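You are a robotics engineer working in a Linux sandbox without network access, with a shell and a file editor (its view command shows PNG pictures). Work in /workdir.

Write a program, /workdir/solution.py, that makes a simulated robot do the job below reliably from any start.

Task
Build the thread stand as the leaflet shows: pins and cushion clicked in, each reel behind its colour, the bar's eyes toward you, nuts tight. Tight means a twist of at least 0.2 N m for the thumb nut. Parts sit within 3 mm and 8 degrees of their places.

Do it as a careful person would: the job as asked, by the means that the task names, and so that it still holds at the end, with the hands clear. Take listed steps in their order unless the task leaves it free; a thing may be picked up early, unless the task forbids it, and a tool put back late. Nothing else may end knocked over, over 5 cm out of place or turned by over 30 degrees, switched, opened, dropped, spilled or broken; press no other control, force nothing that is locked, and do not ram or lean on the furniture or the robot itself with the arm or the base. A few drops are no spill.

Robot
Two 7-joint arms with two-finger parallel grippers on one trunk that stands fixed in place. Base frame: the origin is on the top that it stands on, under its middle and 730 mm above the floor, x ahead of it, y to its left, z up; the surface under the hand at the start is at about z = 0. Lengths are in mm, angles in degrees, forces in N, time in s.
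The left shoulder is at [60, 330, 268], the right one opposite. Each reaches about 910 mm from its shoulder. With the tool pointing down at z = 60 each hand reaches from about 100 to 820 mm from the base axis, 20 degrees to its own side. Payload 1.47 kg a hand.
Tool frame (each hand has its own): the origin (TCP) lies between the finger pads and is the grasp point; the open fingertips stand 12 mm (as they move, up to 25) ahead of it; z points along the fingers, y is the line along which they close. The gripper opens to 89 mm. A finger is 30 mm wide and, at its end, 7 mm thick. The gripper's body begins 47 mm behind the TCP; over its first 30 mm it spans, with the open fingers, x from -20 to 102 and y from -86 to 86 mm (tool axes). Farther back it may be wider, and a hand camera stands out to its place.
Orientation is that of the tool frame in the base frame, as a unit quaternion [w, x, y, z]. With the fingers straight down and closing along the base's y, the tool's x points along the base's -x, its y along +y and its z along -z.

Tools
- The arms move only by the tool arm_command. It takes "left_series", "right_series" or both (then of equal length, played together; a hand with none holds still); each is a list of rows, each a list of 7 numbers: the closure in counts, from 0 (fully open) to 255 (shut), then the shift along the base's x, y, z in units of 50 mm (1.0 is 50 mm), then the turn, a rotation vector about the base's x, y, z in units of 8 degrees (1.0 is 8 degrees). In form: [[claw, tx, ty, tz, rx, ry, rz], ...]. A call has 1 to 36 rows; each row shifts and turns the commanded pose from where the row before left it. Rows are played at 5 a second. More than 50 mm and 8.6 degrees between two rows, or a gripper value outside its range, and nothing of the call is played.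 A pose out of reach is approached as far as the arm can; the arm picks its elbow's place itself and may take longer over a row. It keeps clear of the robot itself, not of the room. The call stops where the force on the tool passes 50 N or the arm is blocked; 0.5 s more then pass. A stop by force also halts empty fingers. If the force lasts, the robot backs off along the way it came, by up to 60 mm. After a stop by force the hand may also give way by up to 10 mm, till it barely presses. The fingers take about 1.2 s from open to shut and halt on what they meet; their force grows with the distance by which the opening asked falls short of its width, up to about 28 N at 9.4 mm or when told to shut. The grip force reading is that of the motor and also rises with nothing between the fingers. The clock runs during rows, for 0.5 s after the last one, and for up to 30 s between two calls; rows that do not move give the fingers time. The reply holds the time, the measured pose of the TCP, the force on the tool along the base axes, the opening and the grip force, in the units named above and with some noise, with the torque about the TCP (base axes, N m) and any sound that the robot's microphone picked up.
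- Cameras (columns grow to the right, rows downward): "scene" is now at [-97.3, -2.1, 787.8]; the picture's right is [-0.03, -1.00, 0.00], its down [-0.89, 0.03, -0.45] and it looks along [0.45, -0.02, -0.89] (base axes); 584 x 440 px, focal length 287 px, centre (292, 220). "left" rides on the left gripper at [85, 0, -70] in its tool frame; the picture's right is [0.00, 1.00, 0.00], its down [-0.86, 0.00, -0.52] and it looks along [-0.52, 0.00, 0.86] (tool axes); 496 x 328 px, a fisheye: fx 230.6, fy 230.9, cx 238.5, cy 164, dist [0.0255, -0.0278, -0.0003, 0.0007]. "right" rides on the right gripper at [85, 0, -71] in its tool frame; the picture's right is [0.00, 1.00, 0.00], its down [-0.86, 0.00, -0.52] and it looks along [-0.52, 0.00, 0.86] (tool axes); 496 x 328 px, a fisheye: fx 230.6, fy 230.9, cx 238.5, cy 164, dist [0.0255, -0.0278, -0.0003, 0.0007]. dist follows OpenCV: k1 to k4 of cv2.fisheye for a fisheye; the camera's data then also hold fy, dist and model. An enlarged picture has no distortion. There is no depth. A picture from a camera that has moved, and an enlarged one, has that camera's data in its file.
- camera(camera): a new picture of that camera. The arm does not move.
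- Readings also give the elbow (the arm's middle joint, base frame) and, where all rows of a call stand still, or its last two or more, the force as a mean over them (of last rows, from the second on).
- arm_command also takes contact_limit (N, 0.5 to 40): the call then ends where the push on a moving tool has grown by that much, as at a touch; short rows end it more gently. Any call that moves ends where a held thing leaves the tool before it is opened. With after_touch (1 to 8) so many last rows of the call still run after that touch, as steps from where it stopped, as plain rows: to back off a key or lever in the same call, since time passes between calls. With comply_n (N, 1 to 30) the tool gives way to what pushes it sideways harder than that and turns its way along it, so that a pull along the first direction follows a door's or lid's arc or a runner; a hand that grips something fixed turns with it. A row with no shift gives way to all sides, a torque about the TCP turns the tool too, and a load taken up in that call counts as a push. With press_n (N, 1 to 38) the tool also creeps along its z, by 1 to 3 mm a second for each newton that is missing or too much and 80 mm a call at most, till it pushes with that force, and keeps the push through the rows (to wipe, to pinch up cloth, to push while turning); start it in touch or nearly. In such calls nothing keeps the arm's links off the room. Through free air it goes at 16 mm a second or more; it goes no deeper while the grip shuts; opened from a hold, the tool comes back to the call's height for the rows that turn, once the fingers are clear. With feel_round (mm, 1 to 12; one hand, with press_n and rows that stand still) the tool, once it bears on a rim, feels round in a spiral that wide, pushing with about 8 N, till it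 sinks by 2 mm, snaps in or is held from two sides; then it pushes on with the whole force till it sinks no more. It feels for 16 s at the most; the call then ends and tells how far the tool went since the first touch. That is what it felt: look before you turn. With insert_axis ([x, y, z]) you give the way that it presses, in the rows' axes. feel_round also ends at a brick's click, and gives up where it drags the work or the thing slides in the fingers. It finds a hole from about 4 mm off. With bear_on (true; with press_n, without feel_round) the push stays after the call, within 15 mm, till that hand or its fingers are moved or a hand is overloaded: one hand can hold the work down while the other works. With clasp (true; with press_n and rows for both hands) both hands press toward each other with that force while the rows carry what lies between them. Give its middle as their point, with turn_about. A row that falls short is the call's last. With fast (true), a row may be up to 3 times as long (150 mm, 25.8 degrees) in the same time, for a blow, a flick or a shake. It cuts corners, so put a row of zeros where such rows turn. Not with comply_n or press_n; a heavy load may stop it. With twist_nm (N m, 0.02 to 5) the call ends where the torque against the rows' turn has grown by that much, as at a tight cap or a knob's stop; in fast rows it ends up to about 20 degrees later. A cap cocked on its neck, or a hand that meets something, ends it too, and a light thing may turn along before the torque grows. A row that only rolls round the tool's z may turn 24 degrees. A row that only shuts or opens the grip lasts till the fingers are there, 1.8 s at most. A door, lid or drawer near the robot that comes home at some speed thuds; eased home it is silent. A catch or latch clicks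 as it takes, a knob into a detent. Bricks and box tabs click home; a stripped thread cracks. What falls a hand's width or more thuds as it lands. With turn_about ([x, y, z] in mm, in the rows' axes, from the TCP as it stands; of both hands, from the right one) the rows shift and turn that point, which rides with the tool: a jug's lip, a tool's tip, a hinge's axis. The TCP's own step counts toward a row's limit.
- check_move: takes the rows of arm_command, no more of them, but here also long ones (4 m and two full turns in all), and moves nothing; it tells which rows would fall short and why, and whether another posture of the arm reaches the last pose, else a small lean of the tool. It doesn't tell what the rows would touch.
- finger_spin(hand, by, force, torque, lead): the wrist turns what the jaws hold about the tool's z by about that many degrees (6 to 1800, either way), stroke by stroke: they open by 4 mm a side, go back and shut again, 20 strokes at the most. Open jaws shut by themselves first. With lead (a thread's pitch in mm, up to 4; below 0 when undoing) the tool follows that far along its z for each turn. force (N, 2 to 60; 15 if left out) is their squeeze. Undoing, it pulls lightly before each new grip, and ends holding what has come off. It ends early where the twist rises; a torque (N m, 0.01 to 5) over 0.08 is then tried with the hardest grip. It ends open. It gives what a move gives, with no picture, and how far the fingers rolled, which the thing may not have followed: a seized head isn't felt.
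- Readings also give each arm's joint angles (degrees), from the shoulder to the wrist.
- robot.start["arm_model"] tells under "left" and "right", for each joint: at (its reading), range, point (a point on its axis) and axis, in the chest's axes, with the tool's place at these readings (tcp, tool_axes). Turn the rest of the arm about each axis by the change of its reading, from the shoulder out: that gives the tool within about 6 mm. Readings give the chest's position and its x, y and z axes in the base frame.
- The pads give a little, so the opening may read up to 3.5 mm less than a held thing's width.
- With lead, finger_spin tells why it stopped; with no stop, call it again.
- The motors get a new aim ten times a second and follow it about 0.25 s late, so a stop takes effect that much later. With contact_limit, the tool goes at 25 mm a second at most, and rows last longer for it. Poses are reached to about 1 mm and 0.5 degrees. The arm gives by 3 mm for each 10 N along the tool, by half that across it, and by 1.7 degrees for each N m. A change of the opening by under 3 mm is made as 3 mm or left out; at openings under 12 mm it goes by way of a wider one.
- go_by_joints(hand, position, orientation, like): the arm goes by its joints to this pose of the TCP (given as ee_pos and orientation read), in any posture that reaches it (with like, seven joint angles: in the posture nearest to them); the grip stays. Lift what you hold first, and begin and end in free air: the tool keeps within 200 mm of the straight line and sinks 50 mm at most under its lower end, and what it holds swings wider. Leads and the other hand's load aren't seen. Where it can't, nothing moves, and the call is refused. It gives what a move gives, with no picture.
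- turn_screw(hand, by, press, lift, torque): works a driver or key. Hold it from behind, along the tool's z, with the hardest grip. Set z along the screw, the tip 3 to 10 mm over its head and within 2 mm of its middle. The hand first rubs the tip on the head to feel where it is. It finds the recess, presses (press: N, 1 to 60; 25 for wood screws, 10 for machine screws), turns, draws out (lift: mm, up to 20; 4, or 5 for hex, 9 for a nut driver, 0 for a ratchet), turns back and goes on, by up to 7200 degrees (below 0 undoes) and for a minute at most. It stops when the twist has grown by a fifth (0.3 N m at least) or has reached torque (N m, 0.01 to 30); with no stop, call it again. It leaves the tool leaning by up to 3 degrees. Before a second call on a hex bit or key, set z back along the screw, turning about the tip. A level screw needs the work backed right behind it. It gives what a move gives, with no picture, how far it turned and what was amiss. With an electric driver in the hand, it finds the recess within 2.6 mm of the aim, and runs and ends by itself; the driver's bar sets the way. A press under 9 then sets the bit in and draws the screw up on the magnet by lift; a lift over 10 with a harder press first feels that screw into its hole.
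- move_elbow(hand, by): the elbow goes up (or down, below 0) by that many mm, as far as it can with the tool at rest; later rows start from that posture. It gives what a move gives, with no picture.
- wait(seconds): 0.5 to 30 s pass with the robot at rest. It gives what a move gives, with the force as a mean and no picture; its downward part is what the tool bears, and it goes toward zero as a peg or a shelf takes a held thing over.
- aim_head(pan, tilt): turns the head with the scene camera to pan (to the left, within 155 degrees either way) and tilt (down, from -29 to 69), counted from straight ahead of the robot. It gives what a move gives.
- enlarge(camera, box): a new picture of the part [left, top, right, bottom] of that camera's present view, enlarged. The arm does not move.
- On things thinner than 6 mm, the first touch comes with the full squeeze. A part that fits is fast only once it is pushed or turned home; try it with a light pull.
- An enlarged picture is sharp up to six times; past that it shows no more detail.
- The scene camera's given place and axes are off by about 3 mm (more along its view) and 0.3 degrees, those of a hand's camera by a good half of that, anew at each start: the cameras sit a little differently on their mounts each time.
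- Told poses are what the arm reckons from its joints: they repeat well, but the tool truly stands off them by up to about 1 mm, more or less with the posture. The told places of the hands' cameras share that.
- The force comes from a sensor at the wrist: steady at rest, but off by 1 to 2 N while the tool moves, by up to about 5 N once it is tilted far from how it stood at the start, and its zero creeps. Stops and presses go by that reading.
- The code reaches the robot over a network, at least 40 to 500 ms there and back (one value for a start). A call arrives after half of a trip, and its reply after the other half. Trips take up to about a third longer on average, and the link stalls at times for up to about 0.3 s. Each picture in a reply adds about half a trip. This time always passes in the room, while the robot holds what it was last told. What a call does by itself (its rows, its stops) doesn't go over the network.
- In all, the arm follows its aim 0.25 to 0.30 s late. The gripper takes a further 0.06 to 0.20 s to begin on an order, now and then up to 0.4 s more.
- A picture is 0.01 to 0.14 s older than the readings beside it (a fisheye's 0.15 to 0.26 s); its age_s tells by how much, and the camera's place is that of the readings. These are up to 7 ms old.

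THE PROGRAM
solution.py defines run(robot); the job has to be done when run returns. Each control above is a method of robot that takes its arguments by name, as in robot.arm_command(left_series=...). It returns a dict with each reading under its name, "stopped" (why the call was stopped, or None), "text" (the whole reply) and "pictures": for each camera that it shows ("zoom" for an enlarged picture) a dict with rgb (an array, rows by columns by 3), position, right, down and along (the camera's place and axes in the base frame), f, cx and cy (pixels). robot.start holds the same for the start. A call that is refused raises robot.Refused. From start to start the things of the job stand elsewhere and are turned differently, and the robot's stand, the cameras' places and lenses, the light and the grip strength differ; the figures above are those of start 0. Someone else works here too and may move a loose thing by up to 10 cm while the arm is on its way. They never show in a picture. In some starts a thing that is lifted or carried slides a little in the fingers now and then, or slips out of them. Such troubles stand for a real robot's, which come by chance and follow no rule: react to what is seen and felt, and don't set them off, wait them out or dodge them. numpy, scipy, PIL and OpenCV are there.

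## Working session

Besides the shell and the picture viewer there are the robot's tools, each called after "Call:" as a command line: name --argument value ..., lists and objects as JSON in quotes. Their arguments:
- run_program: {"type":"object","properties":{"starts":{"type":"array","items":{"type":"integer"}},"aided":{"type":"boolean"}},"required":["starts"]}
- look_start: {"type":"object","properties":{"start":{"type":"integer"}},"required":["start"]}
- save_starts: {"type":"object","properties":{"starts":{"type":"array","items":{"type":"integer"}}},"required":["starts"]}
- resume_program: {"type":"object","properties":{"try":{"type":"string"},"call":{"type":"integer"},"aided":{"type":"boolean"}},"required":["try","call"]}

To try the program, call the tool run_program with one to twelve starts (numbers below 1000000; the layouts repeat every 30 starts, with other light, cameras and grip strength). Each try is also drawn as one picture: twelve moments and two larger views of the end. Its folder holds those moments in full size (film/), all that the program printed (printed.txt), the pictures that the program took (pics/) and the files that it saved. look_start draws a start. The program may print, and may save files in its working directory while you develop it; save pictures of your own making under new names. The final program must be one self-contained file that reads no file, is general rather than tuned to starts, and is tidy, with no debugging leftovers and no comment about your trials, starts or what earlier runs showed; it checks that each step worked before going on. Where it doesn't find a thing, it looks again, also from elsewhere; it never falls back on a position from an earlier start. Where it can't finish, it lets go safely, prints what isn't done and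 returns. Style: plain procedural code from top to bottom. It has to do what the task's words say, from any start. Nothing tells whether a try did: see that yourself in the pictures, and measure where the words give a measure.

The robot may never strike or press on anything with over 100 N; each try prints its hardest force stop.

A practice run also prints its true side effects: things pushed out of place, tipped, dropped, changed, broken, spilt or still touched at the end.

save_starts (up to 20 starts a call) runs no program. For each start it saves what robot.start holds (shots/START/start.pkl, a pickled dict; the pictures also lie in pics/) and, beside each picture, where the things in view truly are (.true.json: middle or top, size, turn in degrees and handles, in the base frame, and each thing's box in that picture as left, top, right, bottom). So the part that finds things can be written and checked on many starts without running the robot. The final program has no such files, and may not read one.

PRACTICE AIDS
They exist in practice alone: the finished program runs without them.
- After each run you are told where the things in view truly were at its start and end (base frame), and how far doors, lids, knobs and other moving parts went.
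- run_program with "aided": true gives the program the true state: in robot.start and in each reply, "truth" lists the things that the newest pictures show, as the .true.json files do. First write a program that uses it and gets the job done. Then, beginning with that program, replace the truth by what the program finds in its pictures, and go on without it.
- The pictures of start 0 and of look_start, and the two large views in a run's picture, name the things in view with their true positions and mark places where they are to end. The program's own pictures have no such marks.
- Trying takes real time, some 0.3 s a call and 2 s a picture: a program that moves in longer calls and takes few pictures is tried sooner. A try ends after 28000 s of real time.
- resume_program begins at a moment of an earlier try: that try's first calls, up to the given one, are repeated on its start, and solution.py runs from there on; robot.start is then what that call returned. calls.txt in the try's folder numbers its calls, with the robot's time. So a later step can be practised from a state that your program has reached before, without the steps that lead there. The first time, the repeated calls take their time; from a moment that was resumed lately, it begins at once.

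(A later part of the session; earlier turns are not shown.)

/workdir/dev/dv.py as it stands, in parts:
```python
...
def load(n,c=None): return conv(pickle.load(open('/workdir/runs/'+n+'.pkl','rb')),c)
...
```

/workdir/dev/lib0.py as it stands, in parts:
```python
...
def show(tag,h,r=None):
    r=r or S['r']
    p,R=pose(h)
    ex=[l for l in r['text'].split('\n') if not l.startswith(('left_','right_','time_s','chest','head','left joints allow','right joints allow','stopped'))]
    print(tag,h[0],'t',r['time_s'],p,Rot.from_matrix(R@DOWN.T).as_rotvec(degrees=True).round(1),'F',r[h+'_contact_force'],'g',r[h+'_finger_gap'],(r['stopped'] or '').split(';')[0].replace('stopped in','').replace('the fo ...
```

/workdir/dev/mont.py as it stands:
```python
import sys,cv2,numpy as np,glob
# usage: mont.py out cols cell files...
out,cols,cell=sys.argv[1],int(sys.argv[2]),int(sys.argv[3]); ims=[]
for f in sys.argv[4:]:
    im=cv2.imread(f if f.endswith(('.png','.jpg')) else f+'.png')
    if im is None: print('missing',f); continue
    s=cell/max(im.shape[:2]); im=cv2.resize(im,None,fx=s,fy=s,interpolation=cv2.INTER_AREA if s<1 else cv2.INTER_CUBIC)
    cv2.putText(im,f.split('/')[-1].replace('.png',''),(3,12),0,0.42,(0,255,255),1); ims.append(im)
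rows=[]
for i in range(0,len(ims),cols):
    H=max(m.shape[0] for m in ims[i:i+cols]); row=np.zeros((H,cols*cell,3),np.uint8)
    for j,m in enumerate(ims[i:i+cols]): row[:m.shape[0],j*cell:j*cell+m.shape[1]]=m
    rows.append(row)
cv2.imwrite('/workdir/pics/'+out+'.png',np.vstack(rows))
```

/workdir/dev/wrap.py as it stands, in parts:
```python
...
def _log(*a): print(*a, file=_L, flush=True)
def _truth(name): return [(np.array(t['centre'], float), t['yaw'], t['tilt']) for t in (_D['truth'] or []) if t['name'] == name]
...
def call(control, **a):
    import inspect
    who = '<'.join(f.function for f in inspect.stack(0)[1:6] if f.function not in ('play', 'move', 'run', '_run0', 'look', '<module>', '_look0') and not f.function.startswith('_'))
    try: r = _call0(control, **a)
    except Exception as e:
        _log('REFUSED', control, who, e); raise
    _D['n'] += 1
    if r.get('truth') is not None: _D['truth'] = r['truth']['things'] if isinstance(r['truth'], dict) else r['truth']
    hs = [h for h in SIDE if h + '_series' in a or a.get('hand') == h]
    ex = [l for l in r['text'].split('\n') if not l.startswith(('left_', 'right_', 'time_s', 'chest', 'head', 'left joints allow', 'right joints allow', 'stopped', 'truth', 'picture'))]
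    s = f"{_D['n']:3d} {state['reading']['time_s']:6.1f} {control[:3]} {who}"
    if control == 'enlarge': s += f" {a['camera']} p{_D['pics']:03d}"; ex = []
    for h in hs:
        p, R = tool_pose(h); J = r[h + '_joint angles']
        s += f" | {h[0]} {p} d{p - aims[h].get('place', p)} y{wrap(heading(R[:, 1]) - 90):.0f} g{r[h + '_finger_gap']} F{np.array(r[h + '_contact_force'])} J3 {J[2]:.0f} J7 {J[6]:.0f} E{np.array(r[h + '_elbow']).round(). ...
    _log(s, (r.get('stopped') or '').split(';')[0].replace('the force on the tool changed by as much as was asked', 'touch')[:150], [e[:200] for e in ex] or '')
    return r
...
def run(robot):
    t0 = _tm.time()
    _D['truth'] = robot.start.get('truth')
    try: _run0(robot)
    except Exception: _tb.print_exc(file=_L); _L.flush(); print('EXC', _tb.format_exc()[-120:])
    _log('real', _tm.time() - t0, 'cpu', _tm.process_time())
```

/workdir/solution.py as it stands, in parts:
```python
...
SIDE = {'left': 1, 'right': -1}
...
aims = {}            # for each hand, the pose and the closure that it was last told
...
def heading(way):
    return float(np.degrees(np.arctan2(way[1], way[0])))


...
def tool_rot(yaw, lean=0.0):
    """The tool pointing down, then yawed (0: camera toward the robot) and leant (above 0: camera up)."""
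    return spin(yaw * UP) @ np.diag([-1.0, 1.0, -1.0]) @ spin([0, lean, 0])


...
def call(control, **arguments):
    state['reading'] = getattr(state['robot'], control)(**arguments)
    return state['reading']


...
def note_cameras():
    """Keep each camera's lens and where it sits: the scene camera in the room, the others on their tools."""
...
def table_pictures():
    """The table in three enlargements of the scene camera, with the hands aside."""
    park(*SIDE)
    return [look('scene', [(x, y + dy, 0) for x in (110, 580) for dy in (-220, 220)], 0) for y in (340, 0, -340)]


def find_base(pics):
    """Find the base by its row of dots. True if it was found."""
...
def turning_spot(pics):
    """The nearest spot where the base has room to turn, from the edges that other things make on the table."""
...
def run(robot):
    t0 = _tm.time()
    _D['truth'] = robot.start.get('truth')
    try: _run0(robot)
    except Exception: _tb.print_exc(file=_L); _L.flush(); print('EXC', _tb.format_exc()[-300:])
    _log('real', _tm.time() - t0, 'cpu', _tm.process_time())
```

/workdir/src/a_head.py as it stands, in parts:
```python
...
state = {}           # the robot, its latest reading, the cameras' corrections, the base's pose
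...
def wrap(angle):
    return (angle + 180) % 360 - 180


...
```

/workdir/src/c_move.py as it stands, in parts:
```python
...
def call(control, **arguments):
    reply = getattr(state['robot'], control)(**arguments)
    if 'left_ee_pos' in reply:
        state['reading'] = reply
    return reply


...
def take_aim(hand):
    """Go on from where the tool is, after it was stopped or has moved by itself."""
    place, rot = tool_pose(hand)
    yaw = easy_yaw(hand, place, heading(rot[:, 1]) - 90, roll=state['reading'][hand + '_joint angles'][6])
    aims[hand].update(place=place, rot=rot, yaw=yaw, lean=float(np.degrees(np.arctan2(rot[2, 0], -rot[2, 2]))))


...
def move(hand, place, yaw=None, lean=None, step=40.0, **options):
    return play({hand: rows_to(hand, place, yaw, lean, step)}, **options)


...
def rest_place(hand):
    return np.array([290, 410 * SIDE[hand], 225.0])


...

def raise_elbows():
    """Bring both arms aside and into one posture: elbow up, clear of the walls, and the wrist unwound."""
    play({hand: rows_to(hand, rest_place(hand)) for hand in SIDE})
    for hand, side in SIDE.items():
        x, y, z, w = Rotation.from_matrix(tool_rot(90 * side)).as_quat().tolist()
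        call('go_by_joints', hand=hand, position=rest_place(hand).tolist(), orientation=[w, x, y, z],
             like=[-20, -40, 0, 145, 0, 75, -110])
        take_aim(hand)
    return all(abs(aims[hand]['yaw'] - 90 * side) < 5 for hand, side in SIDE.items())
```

Call:
run_program --starts '[7,15,22,28,11,24]' --aided true

```text
start 7: the program ran to its end; ended at 10 s after 5 calls; force stops 0; side effects: none; picture: runs/014_start7/film.png
truly, at the start (base frame, mm): thread stand base middle [269.0, 9.0, 64.0], turned 86.0 degrees; cotton reel middle [275.0, 223.0, 30.0], turned 0.0 degrees; cotton reel middle [215.0, 287.0, 30.0], turned 0.0 degrees; cotton reel middle [335.0, 223.0, 30.0], turned 0.0 degrees; cotton reel middle [215.0, 223.0, 30.0], turned 0.0 degrees; cotton reel middle [335.0, 287.0, 30.0], turned 0.0 degrees; cotton reel middle [275.0, 287.0, 30.0], turned 0.0 degrees; thimble middle [364.0, -340.0, 17.0], turned 13.0 degrees; guide bar middle [305.0, -220.0, 20.0], turned 0.0 degrees; reel pin middle [200.0, -265.0, 45.0], turned 0.0 degrees; reel pin middle [200.0, -310.0, 45.0], turned 0.0 degrees; reel pin middle [235.0, -265.0, 45.0], turned 0.0 degrees; reel pin middle [235.0, -310.0, 45.0], turned 0.0 degrees; reel pin middle [270.0, -265.0, 45.0], turned 0.0 degrees; reel pin middle [270.0, -310.0, 45.0], turned 0.0 degrees; pin cushion middle [319.0, -288.0, 30.0], turned 0.0 degrees
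truly, at the end (base frame, mm): thread stand base middle [269.0, 9.0, 64.0], turned 86.0 degrees; cotton reel middle [275.0, 223.0, 30.0], turned 0.0 degrees; cotton reel middle [215.0, 287.0, 30.0], turned 0.0 degrees; cotton reel middle [335.0, 223.0, 30.0], turned 0.0 degrees; cotton reel middle [215.0, 223.0, 30.0], turned 0.0 degrees; cotton reel middle [335.0, 287.0, 30.0], turned 0.0 degrees; cotton reel middle [275.0, 287.0, 30.0], turned 0.0 degrees; thimble middle [364.0, -340.0, 17.0], turned 13.0 degrees; guide bar middle [305.0, -220.0, 20.0], turned 0.0 degrees; reel pin middle [200.0, -265.0, 45.0], turned 0.0 degrees; reel pin middle [200.0, -310.0, 45.0], turned 0.0 degrees; reel pin middle [235.0, -265.0, 45.0], turned 0.0 degrees; reel pin middle [235.0, -310.0, 45.0], turned 0.0 degrees; reel pin middle [270.0, -265.0, 45.0], turned 0.0 degrees; reel pin middle [270.0, -310.0, 45.0], turned 0.0 degrees; pin cushion middle [319.0, -288.0, 30.0], turned 0.0 degrees
EXC ra=name, box=[int(v) for v in (*low, *high)])['pictures']['zoom']
          ~~~~^^^^^^^^^^^^^^^^^^^^^^^^^^^^^^^^^^^^^^^^^^^^^^^^^^^^^^^^^^^^^
  File "solution.py", line 572, in call
    s = f"{_D['n']:3d} {r['time_s']:6.1f} {control[:3]} {who}"
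                        ~^^^^^^^^^^
KeyError: 'time_s'

start 15: the program ran to its end; ended at 9 s after 4 calls; force stops 0; side effects: none; picture: runs/014_start15/film.png
truly, at the start (base frame, mm): thread stand base middle [283.0, -3.0, 64.0], turned 94.0 degrees; cotton reel middle [275.0, 223.0, 30.0], turned 0.0 degrees; cotton reel middle [215.0, 287.0, 30.0], turned 0.0 degrees; cotton reel middle [335.0, 223.0, 30.0], turned 0.0 degrees; cotton reel middle [215.0, 223.0, 30.0], turned 0.0 degrees; cotton reel middle [335.0, 287.0, 30.0], turned 0.0 degrees; cotton reel middle [275.0, 287.0, 30.0], turned 0.0 degrees; thimble middle [324.0, -401.0, 11.0], turned 119.0 degrees; guide bar middle [305.0, -220.0, 20.0], turned 0.0 degrees; reel pin middle [200.0, -265.0, 45.0], turned 0.0 degrees; reel pin middle [200.0, -310.0, 45.0], turned 0.0 degrees; reel pin middle [235.0, -265.0, 45.0], turned 0.0 degrees; reel pin middle [235.0, -310.0, 45.0], turned 0.0 degrees; reel pin middle [270.0, -265.0, 45.0], turned 0.0 degrees; reel pin middle [270.0, -310.0, 45.0], turned 0.0 degrees; pin cushion middle [319.0, -288.0, 30.0], turned 0.0 degrees
truly, at the end (base frame, mm): thread stand base middle [283.0, -3.0, 64.0], turned 94.0 degrees; cotton reel middle [275.0, 223.0, 30.0], turned 0.0 degrees; cotton reel middle [215.0, 287.0, 30.0], turned 0.0 degrees; cotton reel middle [335.0, 223.0, 30.0], turned 0.0 degrees; cotton reel middle [215.0, 223.0, 30.0], turned 0.0 degrees; cotton reel middle [335.0, 287.0, 30.0], turned 0.0 degrees; cotton reel middle [275.0, 287.0, 30.0], turned 0.0 degrees; thimble middle [324.0, -401.0, 11.0], turned 119.0 degrees; guide bar middle [305.0, -220.0, 20.0], turned 0.0 degrees; reel pin middle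 [200.0, -265.0, 45.0], turned 0.0 degrees; reel pin middle [200.0, -310.0, 45.0], turned 0.0 degrees; reel pin middle [235.0, -265.0, 45.0], turned 0.0 degrees; reel pin middle [235.0, -310.0, 45.0], turned 0.0 degrees; reel pin middle [270.0, -265.0, 45.0], turned 0.0 degrees; reel pin middle [270.0, -310.0, 45.0], turned 0.0 degrees; pin cushion middle [319.0, -288.0, 30.0], turned 0.0 degrees
EXC ra=name, box=[int(v) for v in (*low, *high)])['pictures']['zoom']
          ~~~~^^^^^^^^^^^^^^^^^^^^^^^^^^^^^^^^^^^^^^^^^^^^^^^^^^^^^^^^^^^^^
  File "solution.py", line 572, in call
    s = f"{_D['n']:3d} {r['time_s']:6.1f} {control[:3]} {who}"
                        ~^^^^^^^^^^
KeyError: 'time_s'

start 22: the program ran to its end; ended at 9 s after 4 calls; force stops 0; side effects: none; picture: runs/014_start22/film.png
truly, at the start (base frame, mm): thread stand base middle [346.0, -6.0, 64.0], turned -138.0 degrees; cotton reel middle [375.0, 223.0, 30.0], turned 0.0 degrees; cotton reel middle [315.0, 287.0, 30.0], turned 0.0 degrees; cotton reel middle [435.0, 223.0, 30.0], turned 0.0 degrees; cotton reel middle [315.0, 223.0, 30.0], turned 0.0 degrees; cotton reel middle [435.0, 287.0, 30.0], turned 0.0 degrees; cotton reel middle [375.0, 287.0, 30.0], turned 0.0 degrees; thimble middle [390.0, -388.0, 11.0], turned 19.0 degrees; guide bar middle [411.0, -205.0, 19.0], turned -10.0 degrees; reel pin middle [300.0, -265.0, 45.0], turned 0.0 degrees; reel pin middle [300.0, -310.0, 45.0], turned 0.0 degrees; reel pin middle [335.0, -265.0, 45.0], turned 0.0 degrees; reel pin middle [335.0, -310.0, 45.0], turned 0.0 degrees; reel pin middle [370.0, -265.0, 45.0], turned 0.0 degrees; reel pin middle [370.0, -310.0, 45.0], turned 0.0 degrees; pin cushion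 middle [419.0, -288.0, 30.0], turned 0.0 degrees
truly, at the end (base frame, mm): thread stand base middle [346.0, -6.0, 64.0], turned -138.0 degrees; cotton reel middle [375.0, 223.0, 30.0], turned 0.0 degrees; cotton reel middle [315.0, 287.0, 30.0], turned 0.0 degrees; cotton reel middle [435.0, 223.0, 30.0], turned 0.0 degrees; cotton reel middle [315.0, 223.0, 30.0], turned 0.0 degrees; cotton reel middle [435.0, 287.0, 30.0], turned 0.0 degrees; cotton reel middle [375.0, 287.0, 30.0], turned 0.0 degrees; thimble middle [390.0, -388.0, 11.0], turned 19.0 degrees; guide bar middle [411.0, -205.0, 19.0], turned -10.0 degrees; reel pin middle [300.0, -265.0, 45.0], turned 0.0 degrees; reel pin middle [300.0, -310.0, 45.0], turned 0.0 degrees; reel pin middle [335.0, -265.0, 45.0], turned 0.0 degrees; reel pin middle [335.0, -310.0, 45.0], turned 0.0 degrees; reel pin middle [370.0, -265.0, 45.0], turned 0.0 degrees; reel pin middle [370.0, -310.0, 45.0], turned 0.0 degrees; pin cushion middle [419.0, -288.0, 30.0], turned 0.0 degrees
EXC ra=name, box=[int(v) for v in (*low, *high)])['pictures']['zoom']
          ~~~~^^^^^^^^^^^^^^^^^^^^^^^^^^^^^^^^^^^^^^^^^^^^^^^^^^^^^^^^^^^^^
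  File "solution.py", line 572, in call
    s = f"{_D['n']:3d} {r['time_s']:6.1f} {control[:3]} {who}"
                        ~^^^^^^^^^^
KeyError: 'time_s'

start 28: the program ran to its end; ended at 7 s after 4 calls; force stops 0; side effects: none; picture: runs/014_start28/film.png
truly, at the start (base frame, mm): thread stand base middle [364.0, 155.0, 64.0], turned 17.0 degrees; cotton reel middle [375.0, 323.0, 30.0], turned 0.0 degrees; cotton reel middle [315.0, 387.0, 30.0], turned 0.0 degrees; cotton reel middle [435.0, 323.0, 30.0], turned 0.0 degrees; cotton reel middle [315.0, 323.0, 30.0], turned 0.0 degrees; cotton reel middle [435.0, 387.0, 30.0], turned 0.0 degrees; cotton reel middle [375.0, 387.0, 30.0], turned 0.0 degrees; thimble middle [375.0, -291.0, 11.0], turned -98.0 degrees; guide bar middle [405.0, -120.0, 20.0], turned 0.0 degrees; reel pin middle [300.0, -165.0, 45.0], turned 0.0 degrees; reel pin middle [300.0, -210.0, 45.0], turned 0.0 degrees; reel pin middle [335.0, -165.0, 45.0], turned 0.0 degrees; reel pin middle [335.0, -210.0, 45.0], turned 0.0 degrees; reel pin middle [370.0, -165.0, 45.0], turned 0.0 degrees; reel pin middle [370.0, -210.0, 45.0], turned 0.0 degrees; pin cushion middle [419.0, -188.0, 30.0], turned 0.0 degrees
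truly, at the end (base frame, mm): thread stand base middle [364.0, 155.0, 64.0], turned 17.0 degrees; cotton reel middle [375.0, 323.0, 30.0], turned 0.0 degrees; cotton reel middle [315.0, 387.0, 30.0], turned 0.0 degrees; cotton reel middle [435.0, 323.0, 30.0], turned 0.0 degrees; cotton reel middle [315.0, 323.0, 30.0], turned 0.0 degrees; cotton reel middle [435.0, 387.0, 30.0], turned 0.0 degrees; cotton reel middle [375.0, 387.0, 30.0], turned 0.0 degrees; thimble middle [375.0, -291.0, 11.0], turned -98.0 degrees; guide bar middle [405.0, -120.0, 20.0], turned 0.0 degrees; reel pin middle [300.0, -165.0, 45.0], turned 0.0 degrees; reel pin middle [300.0, -210.0, 45.0], turned 0.0 degrees; reel pin middle [335.0, -165.0, 45.0], turned 0.0 degrees; reel pin middle [335.0, -210.0, 45.0], turned 0.0 degrees; reel pin middle [370.0, -165.0, 45.0], turned 0.0 degrees; reel pin middle [370.0, -210.0, 45.0], turned 0.0 degrees; pin cushion middle [419.0, -188.0, 30.0], turned 0.0 degrees
EXC ra=name, box=[int(v) for v in (*low, *high)])['pictures']['zoom']
          ~~~~^^^^^^^^^^^^^^^^^^^^^^^^^^^^^^^^^^^^^^^^^^^^^^^^^^^^^^^^^^^^^
  File "solution.py", line 572, in call
    s = f"{_D['n']:3d} {r['time_s']:6.1f} {control[:3]} {who}"
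                        ~^^^^^^^^^^
KeyError: 'time_s'

start 11: the program ran to its end; ended at 11 s after 4 calls; force stops 0; side effects: none; picture: runs/014_start11/film.png
truly, at the start (base frame, mm): thread stand base middle [276.0, -11.0, 64.0], turned -170.0 degrees; cotton reel middle [325.0, 173.0, 30.0], turned 0.0 degrees; cotton reel middle [265.0, 237.0, 30.0], turned 0.0 degrees; cotton reel middle [385.0, 173.0, 30.0], turned 0.0 degrees; cotton reel middle [265.0, 173.0, 30.0], turned 0.0 degrees; cotton reel middle [385.0, 237.0, 30.0], turned 0.0 degrees; cotton reel middle [325.0, 237.0, 30.0], turned 0.0 degrees; thimble middle [304.0, -438.0, 11.0], turned -75.0 degrees; guide bar middle [355.0, -270.0, 20.0], turned 0.0 degrees; reel pin middle [250.0, -315.0, 45.0], turned 0.0 degrees; reel pin middle [250.0, -360.0, 45.0], turned 0.0 degrees; reel pin middle [285.0, -315.0, 45.0], turned 0.0 degrees; reel pin middle [285.0, -360.0, 45.0], turned 0.0 degrees; reel pin middle [320.0, -315.0, 45.0], turned 0.0 degrees; reel pin middle [320.0, -360.0, 45.0], turned 0.0 degrees; pin cushion middle [369.0, -338.0, 30.0], turned 0.0 degrees
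truly, at the end (base frame, mm): thread stand base middle [276.0, -11.0, 64.0], turned -170.0 degrees; cotton reel middle [325.0, 173.0, 30.0], turned 0.0 degrees; cotton reel middle [265.0, 237.0, 30.0], turned 0.0 degrees; cotton reel middle [385.0, 173.0, 30.0], turned 0.0 degrees; cotton reel middle [265.0, 173.0, 30.0], turned 0.0 degrees; cotton reel middle [385.0, 237.0, 30.0], turned 0.0 degrees; cotton reel middle [325.0, 237.0, 30.0], turned 0.0 degrees; thimble middle [304.0, -438.0, 11.0], turned -75.0 degrees; guide bar middle [355.0, -270.0, 20.0], turned 0.0 degrees; reel pin middle [250.0, -315.0, 45.0], turned 0.0 degrees; reel pin middle [250.0, -360.0, 45.0], turned 0.0 degrees; reel pin middle [285.0, -315.0, 45.0], turned 0.0 degrees; reel pin middle [285.0, -360.0, 45.0], turned 0.0 degrees; reel pin middle [320.0, -315.0, 45.0], turned 0.0 degrees; reel pin middle [320.0, -360.0, 45.0], turned 0.0 degrees; pin cushion middle [369.0, -338.0, 30.0], turned 0.0 degrees
EXC ra=name, box=[int(v) for v in (*low, *high)])['pictures']['zoom']
          ~~~~^^^^^^^^^^^^^^^^^^^^^^^^^^^^^^^^^^^^^^^^^^^^^^^^^^^^^^^^^^^^^
  File "solution.py", line 572, in call
    s = f"{_D['n']:3d} {r['time_s']:6.1f} {control[:3]} {who}"
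                        ~^^^^^^^^^^
KeyError: 'time_s'

start 24: the program ran to its end; ended at 12 s after 4 calls; force stops 0; side effects: none; picture: runs/014_start24/film.png
truly, at the start (base frame, mm): thread stand base middle [284.0, -83.0, 64.0], turned -20.0 degrees; cotton reel middle [325.0, 173.0, 30.0], turned 0.0 degrees; cotton reel middle [265.0, 237.0, 30.0], turned 0.0 degrees; cotton reel middle [385.0, 173.0, 30.0], turned 0.0 degrees; cotton reel middle [265.0, 173.0, 30.0], turned 0.0 degrees; cotton reel middle [385.0, 237.0, 30.0], turned 0.0 degrees; cotton reel middle [325.0, 237.0, 30.0], turned 0.0 degrees; thimble middle [364.0, -432.0, 9.0], turned 1.0 degrees; guide bar middle [355.0, -270.0, 20.0], turned 0.0 degrees; reel pin middle [250.0, -315.0, 45.0], turned 0.0 degrees; reel pin middle [250.0, -360.0, 45.0], turned 0.0 degrees; reel pin middle [285.0, -315.0, 45.0], turned 0.0 degrees; reel pin middle [285.0, -360.0, 45.0], turned 0.0 degrees; reel pin middle [320.0, -315.0, 45.0], turned 0.0 degrees; reel pin middle [320.0, -360.0, 45.0], turned 0.0 degrees; pin cushion middle [369.0, -338.0, 30.0], turned 0.0 degrees
truly, at the end (base frame, mm): thread stand base middle [284.0, -83.0, 64.0], turned -20.0 degrees; cotton reel middle [325.0, 173.0, 30.0], turned 0.0 degrees; cotton reel middle [265.0, 237.0, 30.0], turned 0.0 degrees; cotton reel middle [385.0, 173.0, 30.0], turned 0.0 degrees; cotton reel middle [265.0, 173.0, 30.0], turned 0.0 degrees; cotton reel middle [385.0, 237.0, 30.0], turned 0.0 degrees; cotton reel middle [325.0, 237.0, 30.0], turned 0.0 degrees; thimble middle [364.0, -432.0, 9.0], turned 1.0 degrees; guide bar middle [355.0, -270.0, 20.0], turned 0.0 degrees; reel pin middle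 [250.0, -315.0, 45.0], turned 0.0 degrees; reel pin middle [250.0, -360.0, 45.0], turned 0.0 degrees; reel pin middle [285.0, -315.0, 45.0], turned 0.0 degrees; reel pin middle [285.0, -360.0, 45.0], turned 0.0 degrees; reel pin middle [320.0, -315.0, 45.0], turned 0.0 degrees; reel pin middle [320.0, -360.0, 45.0], turned 0.0 degrees; pin cushion middle [369.0, -338.0, 30.0], turned 0.0 degrees
EXC ra=name, box=[int(v) for v in (*low, *high)])['pictures']['zoom']
          ~~~~^^^^^^^^^^^^^^^^^^^^^^^^^^^^^^^^^^^^^^^^^^^^^^^^^^^^^^^^^^^^^
  File "solution.py", line 572, in call
    s = f"{_D['n']:3d} {r['time_s']:6.1f} {control[:3]} {who}"
                        ~^^^^^^^^^^
KeyError: 'time_s'
```

```bash
cd /workdir; python - <<'E'
import re
s=open('src/c_move.py').read()
s=s.replace("""    state['reading'] = getattr(state['robot'], control)(**arguments)
    return state['reading']
""","""    reply = getattr(state['robot'], control)(**arguments)
    if 'left_ee_pos' in reply:
        state['reading'] = reply
    return reply
""")
open('src/c_move.py','w').write(s)
s=open('dev/wrap.py').read()
s=s.replace("{r['time_s']:6.1f}","{state['reading']['time_s']:6.1f}").replace("(r['stopped'] or '')","(r.get('stopped') or '')").replace("print('EXC', _tb.format_exc()[-300:])","print('EXC', _tb.format_exc()[-120:])")
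open('dev/wrap.py','w').write(s)
E
for d in runs/014_*; do echo $d; grep -v '^ *File\|^    \|Traceback\|KeyError' $d/log.txt | cut -c1-330; done
```

```text
runs/014_start11
  1    3.2 arm raise_elbows | l [290.  409.9 225.1] d[ 0.  -0.1  0.1] y0 g88.8 F[ 0.   0.2 -0.1] J3 -35 J7 -168 E[-133  461  453] | r [ 289.2 -410.1  225.1] d[-0.8 -0.1  0.1] y0 g88.8 F[ 0.2 -0.4  0.2] J3 28 J7 137 E[ -43 -141  474]  
  2    5.3 go_ raise_elbows | l [289.6 410.2 225. ] d[-0.4  0.2  0. ] y90 g88.8 F[0.  0.  0.2] J3 -7 J7 -103 E[-122  302  502]  
  3   10.7 go_ raise_elbows | r [ 289.8 -409.7  225.3] d[-0.2  0.3  0.3] y-90 g88.8 F[-0.1 -0.2  0.4] J3 -8 J7 -103 E[-123 -304  501]  
elbows True
real 10.435494422912598 cpu 0.656231947
runs/014_start15
  1    3.2 arm raise_elbows | l [290.  409.9 225.6] d[ 0.  -0.1  0.6] y-0 g88.8 F[ 0.3 -0.2  0.1] J3 -38 J7 -164 E[-128  486  438] | r [ 290.5 -409.8  225. ] d[0.5 0.2 0. ] y0 g88.8 F[-0.1 -0.3 -0.2] J3 135 J7 -151 E[ -94 -561  375]  
  2    5.3 go_ raise_elbows | l [289.7 410.2 224.6] d[-0.3  0.2 -0.4] y90 g88.8 F[0.1 0.  0. ] J3 -7 J7 -103 E[-122  302  502]  
  3    9.2 go_ raise_elbows | r [ 290.1 -410.   224.7] d[ 0.1  0.  -0.3] y-90 g88.8 F[-0.1 -0.3  0.3] J3 -7 J7 -104 E[-122 -302  502]  
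elbows True
real 10.299994707107544 cpu 0.457051366
runs/014_start22
  1    3.1 arm raise_elbows | l [289.9 410.3 224.6] d[-0.1  0.3 -0.4] y0 g88.8 F[ 0.  -0.1  0.1] J3 -46 J7 -137 E[-22 615 287] | r [ 289.8 -409.7  224.9] d[-0.2  0.3 -0.1] y-0 g88.8 F[ 0.1 -0.1  0. ] J3 -45 J7 -147 E[ -79 -579  353]  
  2    5.8 go_ raise_elbows | l [289.7 410.2 225.2] d[-0.3  0.2  0.2] y90 g88.8 F[ 0.1  0.  -0.1] J3 -7 J7 -104 E[-121  303  503]  
  3    8.1 go_ raise_elbows | r [ 290.1 -409.8  224.7] d[ 0.1  0.2 -0.3] y-90 g88.8 F[0.  0.2 0.1] J3 -7 J7 -104 E[-121 -302  503]  
elbows True
real 9.497057914733887 cpu 0.437249448
runs/014_start24
  1    3.6 arm raise_elbows | l [289.5 410.1 224.5] d[-0.5  0.1 -0.5] y0 g88.8 F[0.1 0.1 0.1] J3 -35 J7 -168 E[-133  464  451] | r [ 290.2 -410.2  225. ] d[ 0.2 -0.2  0. ] y0 g88.8 F[ 0.3 -0.1 -0.1] J3 27 J7 138 E[ -47 -148  478]  
  2    5.7 go_ raise_elbows | l [290.3 409.8 224.7] d[ 0.3 -0.2 -0.3] y90 g88.8 F[0.  0.  0.3] J3 -7 J7 -103 E[-122  303  502]  
  3   11.3 go_ raise_elbows | r [ 289.6 -409.8  224.5] d[-0.4  0.2 -0.5] y-90 g88.8 F[0.  0.  0.2] J3 -7 J7 -103 E[-124 -304  501]  
elbows True
real 12.635247945785522 cpu 0.579350707
runs/014_start28
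  1    2.1 arm raise_elbows | l [407.8 312.6 249.7] d[117.8 -97.4  24.7] y-0 g88.8 F[-0.3 -0.1 -0.1] J3 -52 J7 -145 E[ 33 520 495] | r [ 390.6 -240.2  288.9] d[100.6 169.8  63.9] y0 g88.8 F[ 0.  -0.2  0. ] J3 -42 J7 -140 E[  41 -485  521] stopped in row 4 (right hand): the arm was blocked (forearm on something outside) ['the rig
  2    4.5 go_ raise_elbows | l [290.1 409.3 225. ] d[-117.7   96.7  -24.7] y90 g88.8 F[-0.1 -0.4  0.5] J3 -7 J7 -104 E[-122  303  502]  ['hardest press of base, trunk or arm so far: 147 N', 'stops so far: 1']
  3    6.9 go_ raise_elbows | r [ 289.9 -410.4  225.2] d[-100.7 -170.2  -63.7] y-90 g88.8 F[-0.2 -0.2  0.4] J3 -7 J7 -104 E[-123 -303  501]  ['hardest press of base, trunk or arm so far: 147 N', 'stops so far: 1']
elbows True
real 6.90356183052063 cpu 0.477987153
runs/014_start7
  1    1.9 arm raise_elbows | l [530.8  46.  231.8] d[ 240.8 -364.     6.8] y-0 g88.8 F[-0.4  0.5  0.2] J3 36 J7 -141 E[199 299 529] | r [ 373.3 -369.6  305.8] d[83.3 40.4 80.8] y-0 g88.8 F[-0.1  0.2 -0.2] J3 33 J7 151 E[ -11 -188  520] stopped in row 3 (left hand): the arm was blocked (forearm on something outside) ['the left f
  2    2.9 go_ raise_elbows | l [529.1  66.6 232. ] d[-1.7 20.6  0.2] y3 g88.8 F[ 0.  -0.3 -0.4] J3 36 J7 -139 E[189 302 535] stopped (left hand): the arm was blocked (forearm on something outside) ['the left forearm leant on something, up to 30 N', 'hardest press of base, trunk or arm so far: 60 N', 'stops so far: 2']
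  3    8.7 go_ raise_elbows | r [ 289.9 -410.1  224.3] d[-83.4 -40.5 -81.5] y-90 g88.8 F[ 0.   0.1 -0.1] J3 -7 J7 -103 E[-123 -303  502]  ['the left forearm leant on something, up to 13 N', 'hardest press of base, trunk or arm so far: 60 N', 'stops so far: 2']
elbows False
  4    9.8 arm park<table_pictures | l [523.1  72.6 224. ] d[ 233.1 -337.4   -1. ] y4 g88.8 F[-0.3 -0.1  0.1] J3 36 J7 -140 E[182 305 538] stopped in row 3 (left hand): the arm was blocked (forearm on something outside) ['the left forearm leant on something, up to 54 N', 'hardest press of base, trunk or arm so far: 60 N', 'stops
real 12.883443593978882 cpu 0.556725314
```

```bash
cd /workdir; ls runs/014_start28/film runs/014_start7/film | tr '\n' ' '; grep -o "\['the.*" runs/014_start28/log.txt | head -2; python dev/mont.py o 3 600 runs/014_start28/film/0[0-2]* runs/014_start7/film/0[0-2]*
```

```text
runs/014_start28/film: 00_0s.png 01_0s.png 02_0s.png 03_7s.png 04_7s.png 05_7s.png 06_7s.png 07_7s.png 08_7s.png 09_7s.png 10_7s.png 11_7s.png  runs/014_start7/film: 00_0s.png 01_0s.png 02_0s.png 03_9s.png 04_9s.png 05_9s.png 06_9s.png 07_9s.png 08_9s.png 09_10s.png 10_10s.png 11_10s.png ['the right forearm leant on something, up to 153 N', 'hardest press of base, trunk or arm so far: 147 N', 'stops so far: 1']
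```

View /workdir/pics/o.png

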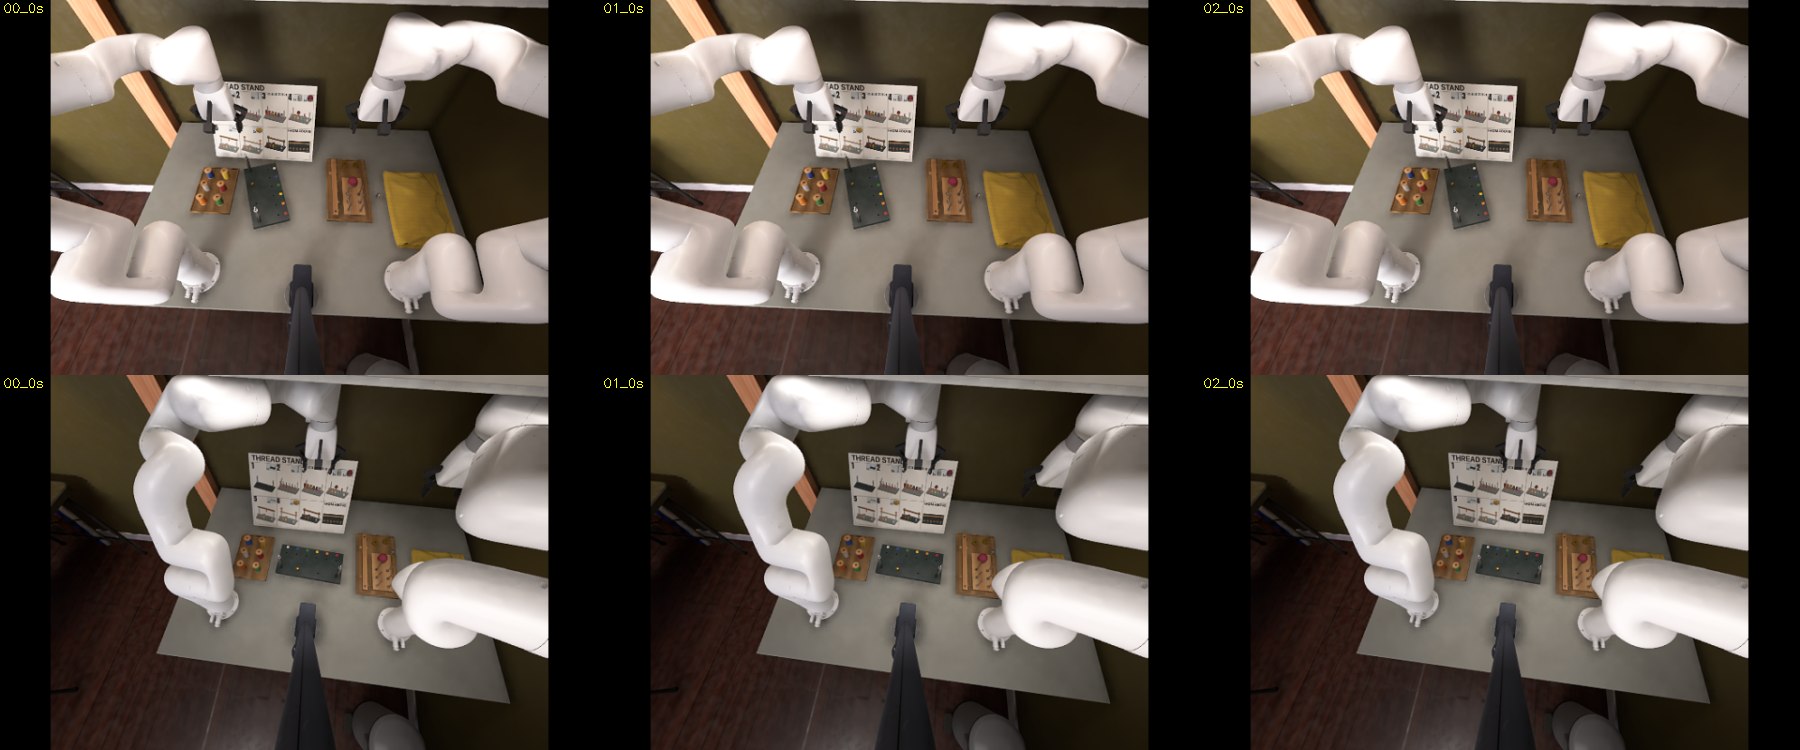

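```bash
cd /workdir/dev; cat > arm.py <<'E'
import pickle,numpy as np,json,glob
from scipy.spatial.transform import Rotation as Rot
from scipy.optimize import least_squares
np.set_printoptions(precision=0,suppress=True,linewidth=200)
def fk(m,q):
    R=np.eye(3); t=np.zeros(3); P=[];A=[]
    for p,a,d in zip(np.array(m['point']),np.array(m['axis']),np.array(q)-m['at']):
        P.append(R@p+t);A.append(R@a); Q=Rot.from_rotvec(np.radians(d)*a/np.linalg.norm(a)).as_matrix()
        t=t+R@(p-Q@p); R=R@Q
    o=np.array([0,0,268.])
    return np.array(P)+o,np.array(A),R@m['tcp']+t+o,R@np.array(m['tool_axes']).T
def body(m,q):
    P,A,tcp,T=fk(m,q); w=P[4]; corner=w+342.5*A[4]*np.sign(A[4]@(P[3]-w))
    return np.vstack([np.linspace(corner,w,12),np.linspace(P[3],corner,3),np.linspace(P[1],P[3],5),[w+(P[6]-w)*[1,1,0]]]),tcp,T
def clear(m,q,reels):
    B,tcp,T=body(m,q); fx=reels[0]-35
    cab=np.hypot(np.maximum(fx-B[:,0],0),np.maximum(655-B[:,2],0)).min()
    return cab,B[:,1].min()-(reels[1]-955),tcp
def tool(yaw,lean=0): return Rot.from_euler('z',yaw,degrees=True).as_matrix()@np.diag([-1.,1,-1])@Rot.from_euler('y',lean,degrees=True).as_matrix()
def ik(m,p,R,like):
    def f(q):
        _,_,tcp,T=fk(m,q); return np.r_[tcp-p,Rot.from_matrix(T@R.T).as_rotvec()*200,(q-like)*0.01]
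    return least_squares(f,np.array(like,float)).x
def start(i):
    s=pickle.load(open(f'/workdir/shots/{i}/start.pkl','rb'))
    T=json.load(open(glob.glob(f'/workdir/shots/{i}/pics/*scene*.true.json')[0]))['things']
    return s,(np.mean([x['centre'] for x in T if 'cotton' in x['name']],0)[:2]/50).round(1)*50
E
cat > /tmp/a.py <<'E'
exec(open('/workdir/dev/arm.py').read())
s,r=start(7); m=s['arm_model']['left']
print('7 start',clear(m,m['at'],r))
for tcp,E in (([530.8,46,231.8],[199,299,529]),([529.1,66.6,232],[189,302,535])):
    q=least_squares(lambda q:np.r_[fk(m,q)[2]-tcp,Rot.from_matrix(fk(m,q)[3]@tool(0).T).as_rotvec()*200,(fk(m,q)[0][3]-E)*.3],m['at']).x; print('7 blocked',q,clear(m,q,r))
s,r=start(28); m=s['arm_model']['right']; print('28 start',clear(m,m['at'],r))
q=least_squares(lambda q:np.r_[fk(m,q)[2]-[390.6,-240.2,288.9],Rot.from_matrix(fk(m,q)[3]@tool(0).T).as_rotvec()*200,(fk(m,q)[0][3]-[41,-485,521])*.3],m['at']).x; print('28 blocked',q,clear(m,q,r))
for i in range(30):
    s,r=start(i); out=f'{i} {r}'
    for h,sd in (('left',1),('right',-1)):
        m=s['arm_model'][h]; q1=ik(m,np.array([290,410*sd,225]),tool(90*sd),[-20,-40,0,145,0,75,-110])
        C=[clear(m,q,r) for q in np.linspace(m['at'],q1,30)]; z=[c[2][2] for c in C]
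        out+=f" | {h[0]} cab {C[0][0]:.0f}->{min(c[0] for c in C):.0f}"+(f" wall {C[0][1]:.0f}->{min(c[1] for c in C):.0f}" if sd<0 else '')+f" z {min(z):.0f}..{max(z):.0f}"
    print(out)
E
python /tmp/a.py
```

```text
7 start (np.float64(65.69724999999994), np.float64(717.4), array([550.,  17., 260.]))
7 blocked [  -2.   19.   39.   96.  -13.   69. -140.] (np.float64(54.354035917224735), np.float64(745.4069233588939), array([531.,  46., 232.]))
7 blocked [  -4.   16.   38.  100.  -11.   68. -143.] (np.float64(52.85171732773526), np.float64(765.8431028833563), array([530.,  66., 232.]))
28 start (np.float64(89.27139612774688), np.float64(143.9065), array([ 425., -183.,  311.]))
28 blocked [  70.  -39.  -42.  131.  -25.   81. -141.] (np.float64(118.75587080072845), np.float64(96.8377479468462), array([ 391., -240.,  289.]))
0 [270. 255.] | l cab 67->67 z 225..307 | r cab 64->64 wall 128->128 z 225..344
1 [325. 205.] | l cab 78->67 z 225..302 | r cab 78->78 wall 277->277 z 225..305
2 [375. 205.] | l cab 72->71 z 225..336 | r cab 98->98 wall 349->339 z 225..285
3 [365. 310.] | l cab 79->79 z 225..330 | r cab 59->59 wall 243->235 z 225..349
4 [325. 205.] | l cab 83->68 z 225..287 | r cab 121->121 wall 253->253 z 225..248
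5 [375. 255.] | l cab 75->75 z 225..333 | r cab 65->65 wall 146->146 z 225..343
6 [375. 255.] | l cab 109->109 z 225..297 | r cab 86->86 wall 133->133 z 225..322
7 [275. 255.] | l cab 66->52 z 225..281 | r cab 73->73 wall 342->290 z 225..328
8 [375. 205.] | l cab 86->81 z 225..305 | r cab 95->95 wall 250->250 z 225..303
9 [375. 355.] | l cab 80->80 z 225..328 | r cab 64->64 wall 180->178 z 225..344
10 [375. 255.] | l cab 98->96 z 225..285 | r cab 99->99 wall 274->274 z 225..297
11 [325. 205.] | l cab 76->76 z 225..315 | r cab 156->145 wall 153->153 z 225..295
12 [375. 355.] | l cab 112->112 z 225..280 | r cab 105->105 wall 185->155 z 225..283
13 [325. 255.] | l cab 97->96 z 225..287 | r cab 135->135 wall 170->170 z 225..267
14 [275. 255.] | l cab 75->75 z 225..317 | r cab 82->82 wall 250->250 z 225..277
15 [275. 255.] | l cab 69->69 z 225..329 | r cab 110->70 wall 138->138 z 134..286
16 [375. 255.] | l cab 115->115 z 225..268 | r cab 56->56 wall 212->212 z 225..353
17 [375. 350.] | l cab 126->126 z 225..260 | r cab 92->92 wall 142->131 z 225..309
18 [375. 255.] | l cab 114->112 z 225..266 | r cab 118->118 wall 210->206 z 225..277
19 [325. 205.] | l cab 76->76 z 225..316 | r cab 55->55 wall 340->337 z 225..353
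20 [275. 255.] | l cab 83->83 z 225..274 | r cab 70->70 wall 347->290 z 225..338
21 [375. 205.] | l cab 92->91 z 225..293 | r cab 63->63 wall 253->253 z 225..338
22 [375. 255.] | l cab 55->51 z 225..366 | r cab 64->64 wall 114->114 z 225..344
23 [325. 210.] | l cab 93->79 z 225..280 | r cab 87->87 wall 277->277 z 225..288
24 [325. 205.] | l cab 90->81 z 223..272 | r cab 78->78 wall 270->270 z 225..309
25 [375. 255.] | l cab 112->112 z 225..295 | r cab 130->128 wall 171->171 z 225..282
26 [375. 255.] | l cab 60->60 z 225..352 | r cab 62->62 wall 129->129 z 225..346
27 [325. 200.] | l cab 75->73 z 225..314 | r cab 169->157 wall 160->160 z 225..276
28 [375. 355.] | l cab 125->125 z 225..278 | r cab 89->89 wall 144->131 z 225..311
29 [375. 205.] | l cab 80->77 z 225..311 | r cab 114->114 wall 288->288 z 225..270
```

```bash
cd /workdir/dev; cat > /tmp/a.py <<'E'
exec(open('/workdir/dev/arm.py').read())
S=[start(i) for i in range(30)]
for like in ([40,-45,-45,145,-30,90,-90],[60,-60,-50,145,-50,100,-80],[70,-70,-55,145,-60,110,-70]):
  for z in (225,200):
    res=[]
    for i,(s,r) in enumerate(S):
        m=s['arm_model']['left']; q1=ik(m,np.array([290,410,z]),tool(90),like)
        C=[clear(m,q,r) for q in np.linspace(m['at'],q1,30)]; zz=[c[2][2] for c in C]
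        res.append((round(min(c[0] for c in C)),round(C[0][0]),i,round(min(zz)),round(max(zz))))
    print(like,z,q1,fk(m,q1)[0][3],sorted(res)[:4],min(x[3] for x in res))
E
python /tmp/a.py
```

```text
[40, -45, -45, 145, -30, 90, -90] 225 [ 29. -61. -36. 154. -31.  83. -76.] [-131.  471.  447.] [(50, 66, 7, 225, 347), (55, 55, 22, 225, 354), (56, 60, 26, 225, 353), (57, 78, 1, 225, 329)] 223
[40, -45, -45, 145, -30, 90, -90] 200 [ 28. -61. -39. 157. -34.  79. -76.] [-132.  470.  447.] [(51, 66, 7, 200, 336), (55, 55, 22, 200, 354), (58, 60, 26, 200, 352), (61, 78, 1, 200, 322)] 200
[60, -60, -50, 145, -50, 100, -80] 225 [ 46. -74. -44. 152. -42.  95. -63.] [-101.  551.  386.] [(36, 66, 7, 225, 395), (37, 83, 4, 225, 389), (41, 80, 29, 225, 377), (42, 72, 2, 225, 371)] 223
[60, -60, -50, 145, -50, 100, -80] 200 [ 45. -75. -47. 155. -45.  92. -63.] [-106.  551.  380.] [(41, 66, 7, 200, 387), (44, 83, 4, 200, 381), (47, 60, 26, 200, 364), (48, 72, 2, 200, 365)] 200
[70, -70, -55, 145, -60, 110, -70] 225 [ 57. -84. -46. 150. -48. 105. -55.] [-65. 592. 335.] [(14, 66, 7, 225, 427), (14, 83, 4, 225, 419), (20, 80, 29, 225, 400), (22, 86, 8, 225, 398)] 223
[70, -70, -55, 145, -60, 110, -70] 200 [ 56. -86. -50. 154. -51. 103. -55.] [-71. 591. 324.] [(21, 83, 4, 200, 413), (22, 66, 7, 200, 421), (27, 80, 29, 200, 394), (29, 86, 8, 200, 392)] 200
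```

```bash
cd /workdir; python - <<'E'
s=open('src/c_move.py').read()
i=s.index('def raise_elbows'); 
s=s[:i]+'''def raise_elbow(hand):
    """Go to the rest place by the joints, into the posture with the elbow up and the wrist unwound."""
    x, y, z, w = Rotation.from_matrix(tool_rot(90 * SIDE[hand])).as_quat().tolist()
    call('go_by_joints', hand=hand, position=rest_place(hand).tolist(), orientation=[w, x, y, z],
         like=[-20, -40, 0, 145, 0, 75, -110])
    take_aim(hand)
    return abs(aims[hand]['yaw'] - 90 * SIDE[hand]) < 5


def unfold_arms():
    """Bring both arms aside: the left elbow passes low under the wall cabinet, the right keeps off the side wall."""
    elbow = state['reading']['left_elbow']
    if elbow[0] > 130 and elbow[2] > 450:
        call('move_elbow', hand='left', by=440 - elbow[2])
        take_aim('left')
    move('left', [*aims['left']['place'][:2], min(aims['left']['place'][2], 240)], step=25)
    move('left', rest_place('left'), step=25)
    return raise_elbow('left') and raise_elbow('right')


'''
open('src/c_move.py','w').write(s)
E
cat > dev/x1.py <<'E'
def run(robot):
    state.update(robot=robot, reading=robot.start)
    for hand in SIDE:
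        aims[hand] = {'claw': 0.0}
        take_aim(hand)
    note_cameras()
    _log('elbows', unfold_arms())
    pics = table_pictures()
    ok = find_base(pics); _log('base', ok, state.get('base', [0])[0], ok and heading(state['base'][1][:, 0]), _truth('thread stand base'), ok and turning_spot(pics))
E
cat > dev/mk.sh <<'E'
#!/bin/bash
# mk.sh [dev file ...] : sources + optional practice files
cd /workdir; cat src/[a-z]_*.py "$@" > solution.py; python -c "import ast;ast.parse(open('solution.py').read())"; python -m pyflakes solution.py 2>/dev/null | head; wc -l solution.py
E
chmod +x dev/mk.sh; dev/mk.sh dev/x1.py dev/wrap.py
```

```text
602 solution.py
```

Call:
run_program --starts '[7]' --aided true

```text
start 7: the program ran to its end; ended at 18 s after 8 calls; force stops 0; side effects: none; picture: runs/015_start7/film.png
truly, at the start (base frame, mm): thread stand base middle [269.0, 9.0, 64.0], turned 86.0 degrees; cotton reel middle [275.0, 223.0, 30.0], turned 0.0 degrees; cotton reel middle [215.0, 287.0, 30.0], turned 0.0 degrees; cotton reel middle [335.0, 223.0, 30.0], turned 0.0 degrees; cotton reel middle [215.0, 223.0, 30.0], turned 0.0 degrees; cotton reel middle [335.0, 287.0, 30.0], turned 0.0 degrees; cotton reel middle [275.0, 287.0, 30.0], turned 0.0 degrees; thimble middle [364.0, -340.0, 17.0], turned 13.0 degrees; guide bar middle [305.0, -220.0, 20.0], turned 0.0 degrees; reel pin middle [200.0, -265.0, 45.0], turned 0.0 degrees; reel pin middle [200.0, -310.0, 45.0], turned 0.0 degrees; reel pin middle [235.0, -265.0, 45.0], turned 0.0 degrees; reel pin middle [235.0, -310.0, 45.0], turned 0.0 degrees; reel pin middle [270.0, -265.0, 45.0], turned 0.0 degrees; reel pin middle [270.0, -310.0, 45.0], turned 0.0 degrees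; pin cushion middle [319.0, -288.0, 30.0], turned 0.0 degrees
truly, at the end (base frame, mm): thread stand base middle [269.0, 9.0, 64.0], turned 86.0 degrees; cotton reel middle [275.0, 223.0, 30.0], turned 0.0 degrees; cotton reel middle [215.0, 287.0, 30.0], turned 0.0 degrees; cotton reel middle [335.0, 223.0, 30.0], turned 0.0 degrees; cotton reel middle [215.0, 223.0, 30.0], turned 0.0 degrees; cotton reel middle [335.0, 287.0, 30.0], turned 0.0 degrees; cotton reel middle [275.0, 287.0, 30.0], turned 0.0 degrees; thimble middle [364.0, -340.0, 17.0], turned 13.0 degrees; guide bar middle [305.0, -220.0, 20.0], turned 0.0 degrees; reel pin middle [200.0, -265.0, 45.0], turned 0.0 degrees; reel pin middle [200.0, -310.0, 45.0], turned 0.0 degrees; reel pin middle [235.0, -265.0, 45.0], turned 0.0 degrees; reel pin middle [235.0, -310.0, 45.0], turned 0.0 degrees; reel pin middle [270.0, -265.0, 45.0], turned 0.0 degrees; reel pin middle [270.0, -310.0, 45.0], turned 0.0 degrees; pin cushion middle [319.0, -288.0, 30.0], turned 0.0 degrees
```

```bash
cd /workdir; cut -c1-300 runs/015_start7/log.txt
```

```text
  1    1.7 mov unfold_arms | l [549.5  17.5 260.1] d[-0.2  0.2  0. ] y-0 g88.8 F[ 0.   0.3 -0.4] J3 88 J7 -118 E[301 357 440]  
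  2    2.9 arm unfold_arms | l [549.7  17.4 239.9] d[ 0.2 -0.1 -0.1] y0 g88.8 F[-0.5 -0.1 -0.2] J3 86 J7 -117 E[304 361 436]  
  3    7.7 arm unfold_arms | l [289.2 410.5 224.6] d[-0.8  0.5 -0.4] y0 g88.8 F[ 0.2 -0.2  0.2] J3 134 J7 -138 E[-27 614 291]  
  4   11.9 go_ raise_elbow<unfold_arms | l [290.2 409.5 225. ] d[ 0.2 -0.5  0. ] y90 g88.8 F[ 0.1  0.1 -0.4] J3 -7 J7 -104 E[-122  303  502]  
  5   17.7 go_ raise_elbow<unfold_arms | r [ 289.8 -409.8  224.5] d[-106.6  -51.6 -104. ] y-90 g88.8 F[0.3 0.  0.4] J3 -7 J7 -103 E[-123 -303  501]  
elbows True
  6   17.7 enl table_pictures scene p000  
  7   17.7 enl table_pictures scene p001  
  8   17.7 enl table_pictures scene p002  
base True [269.6   7.5   1.1] 86.21851203902224 [(array([269.,   9.,  64.]), 86.0, 0)] [270.  78.   0.]
real 25.33187246322632 cpu 2.008326739
```

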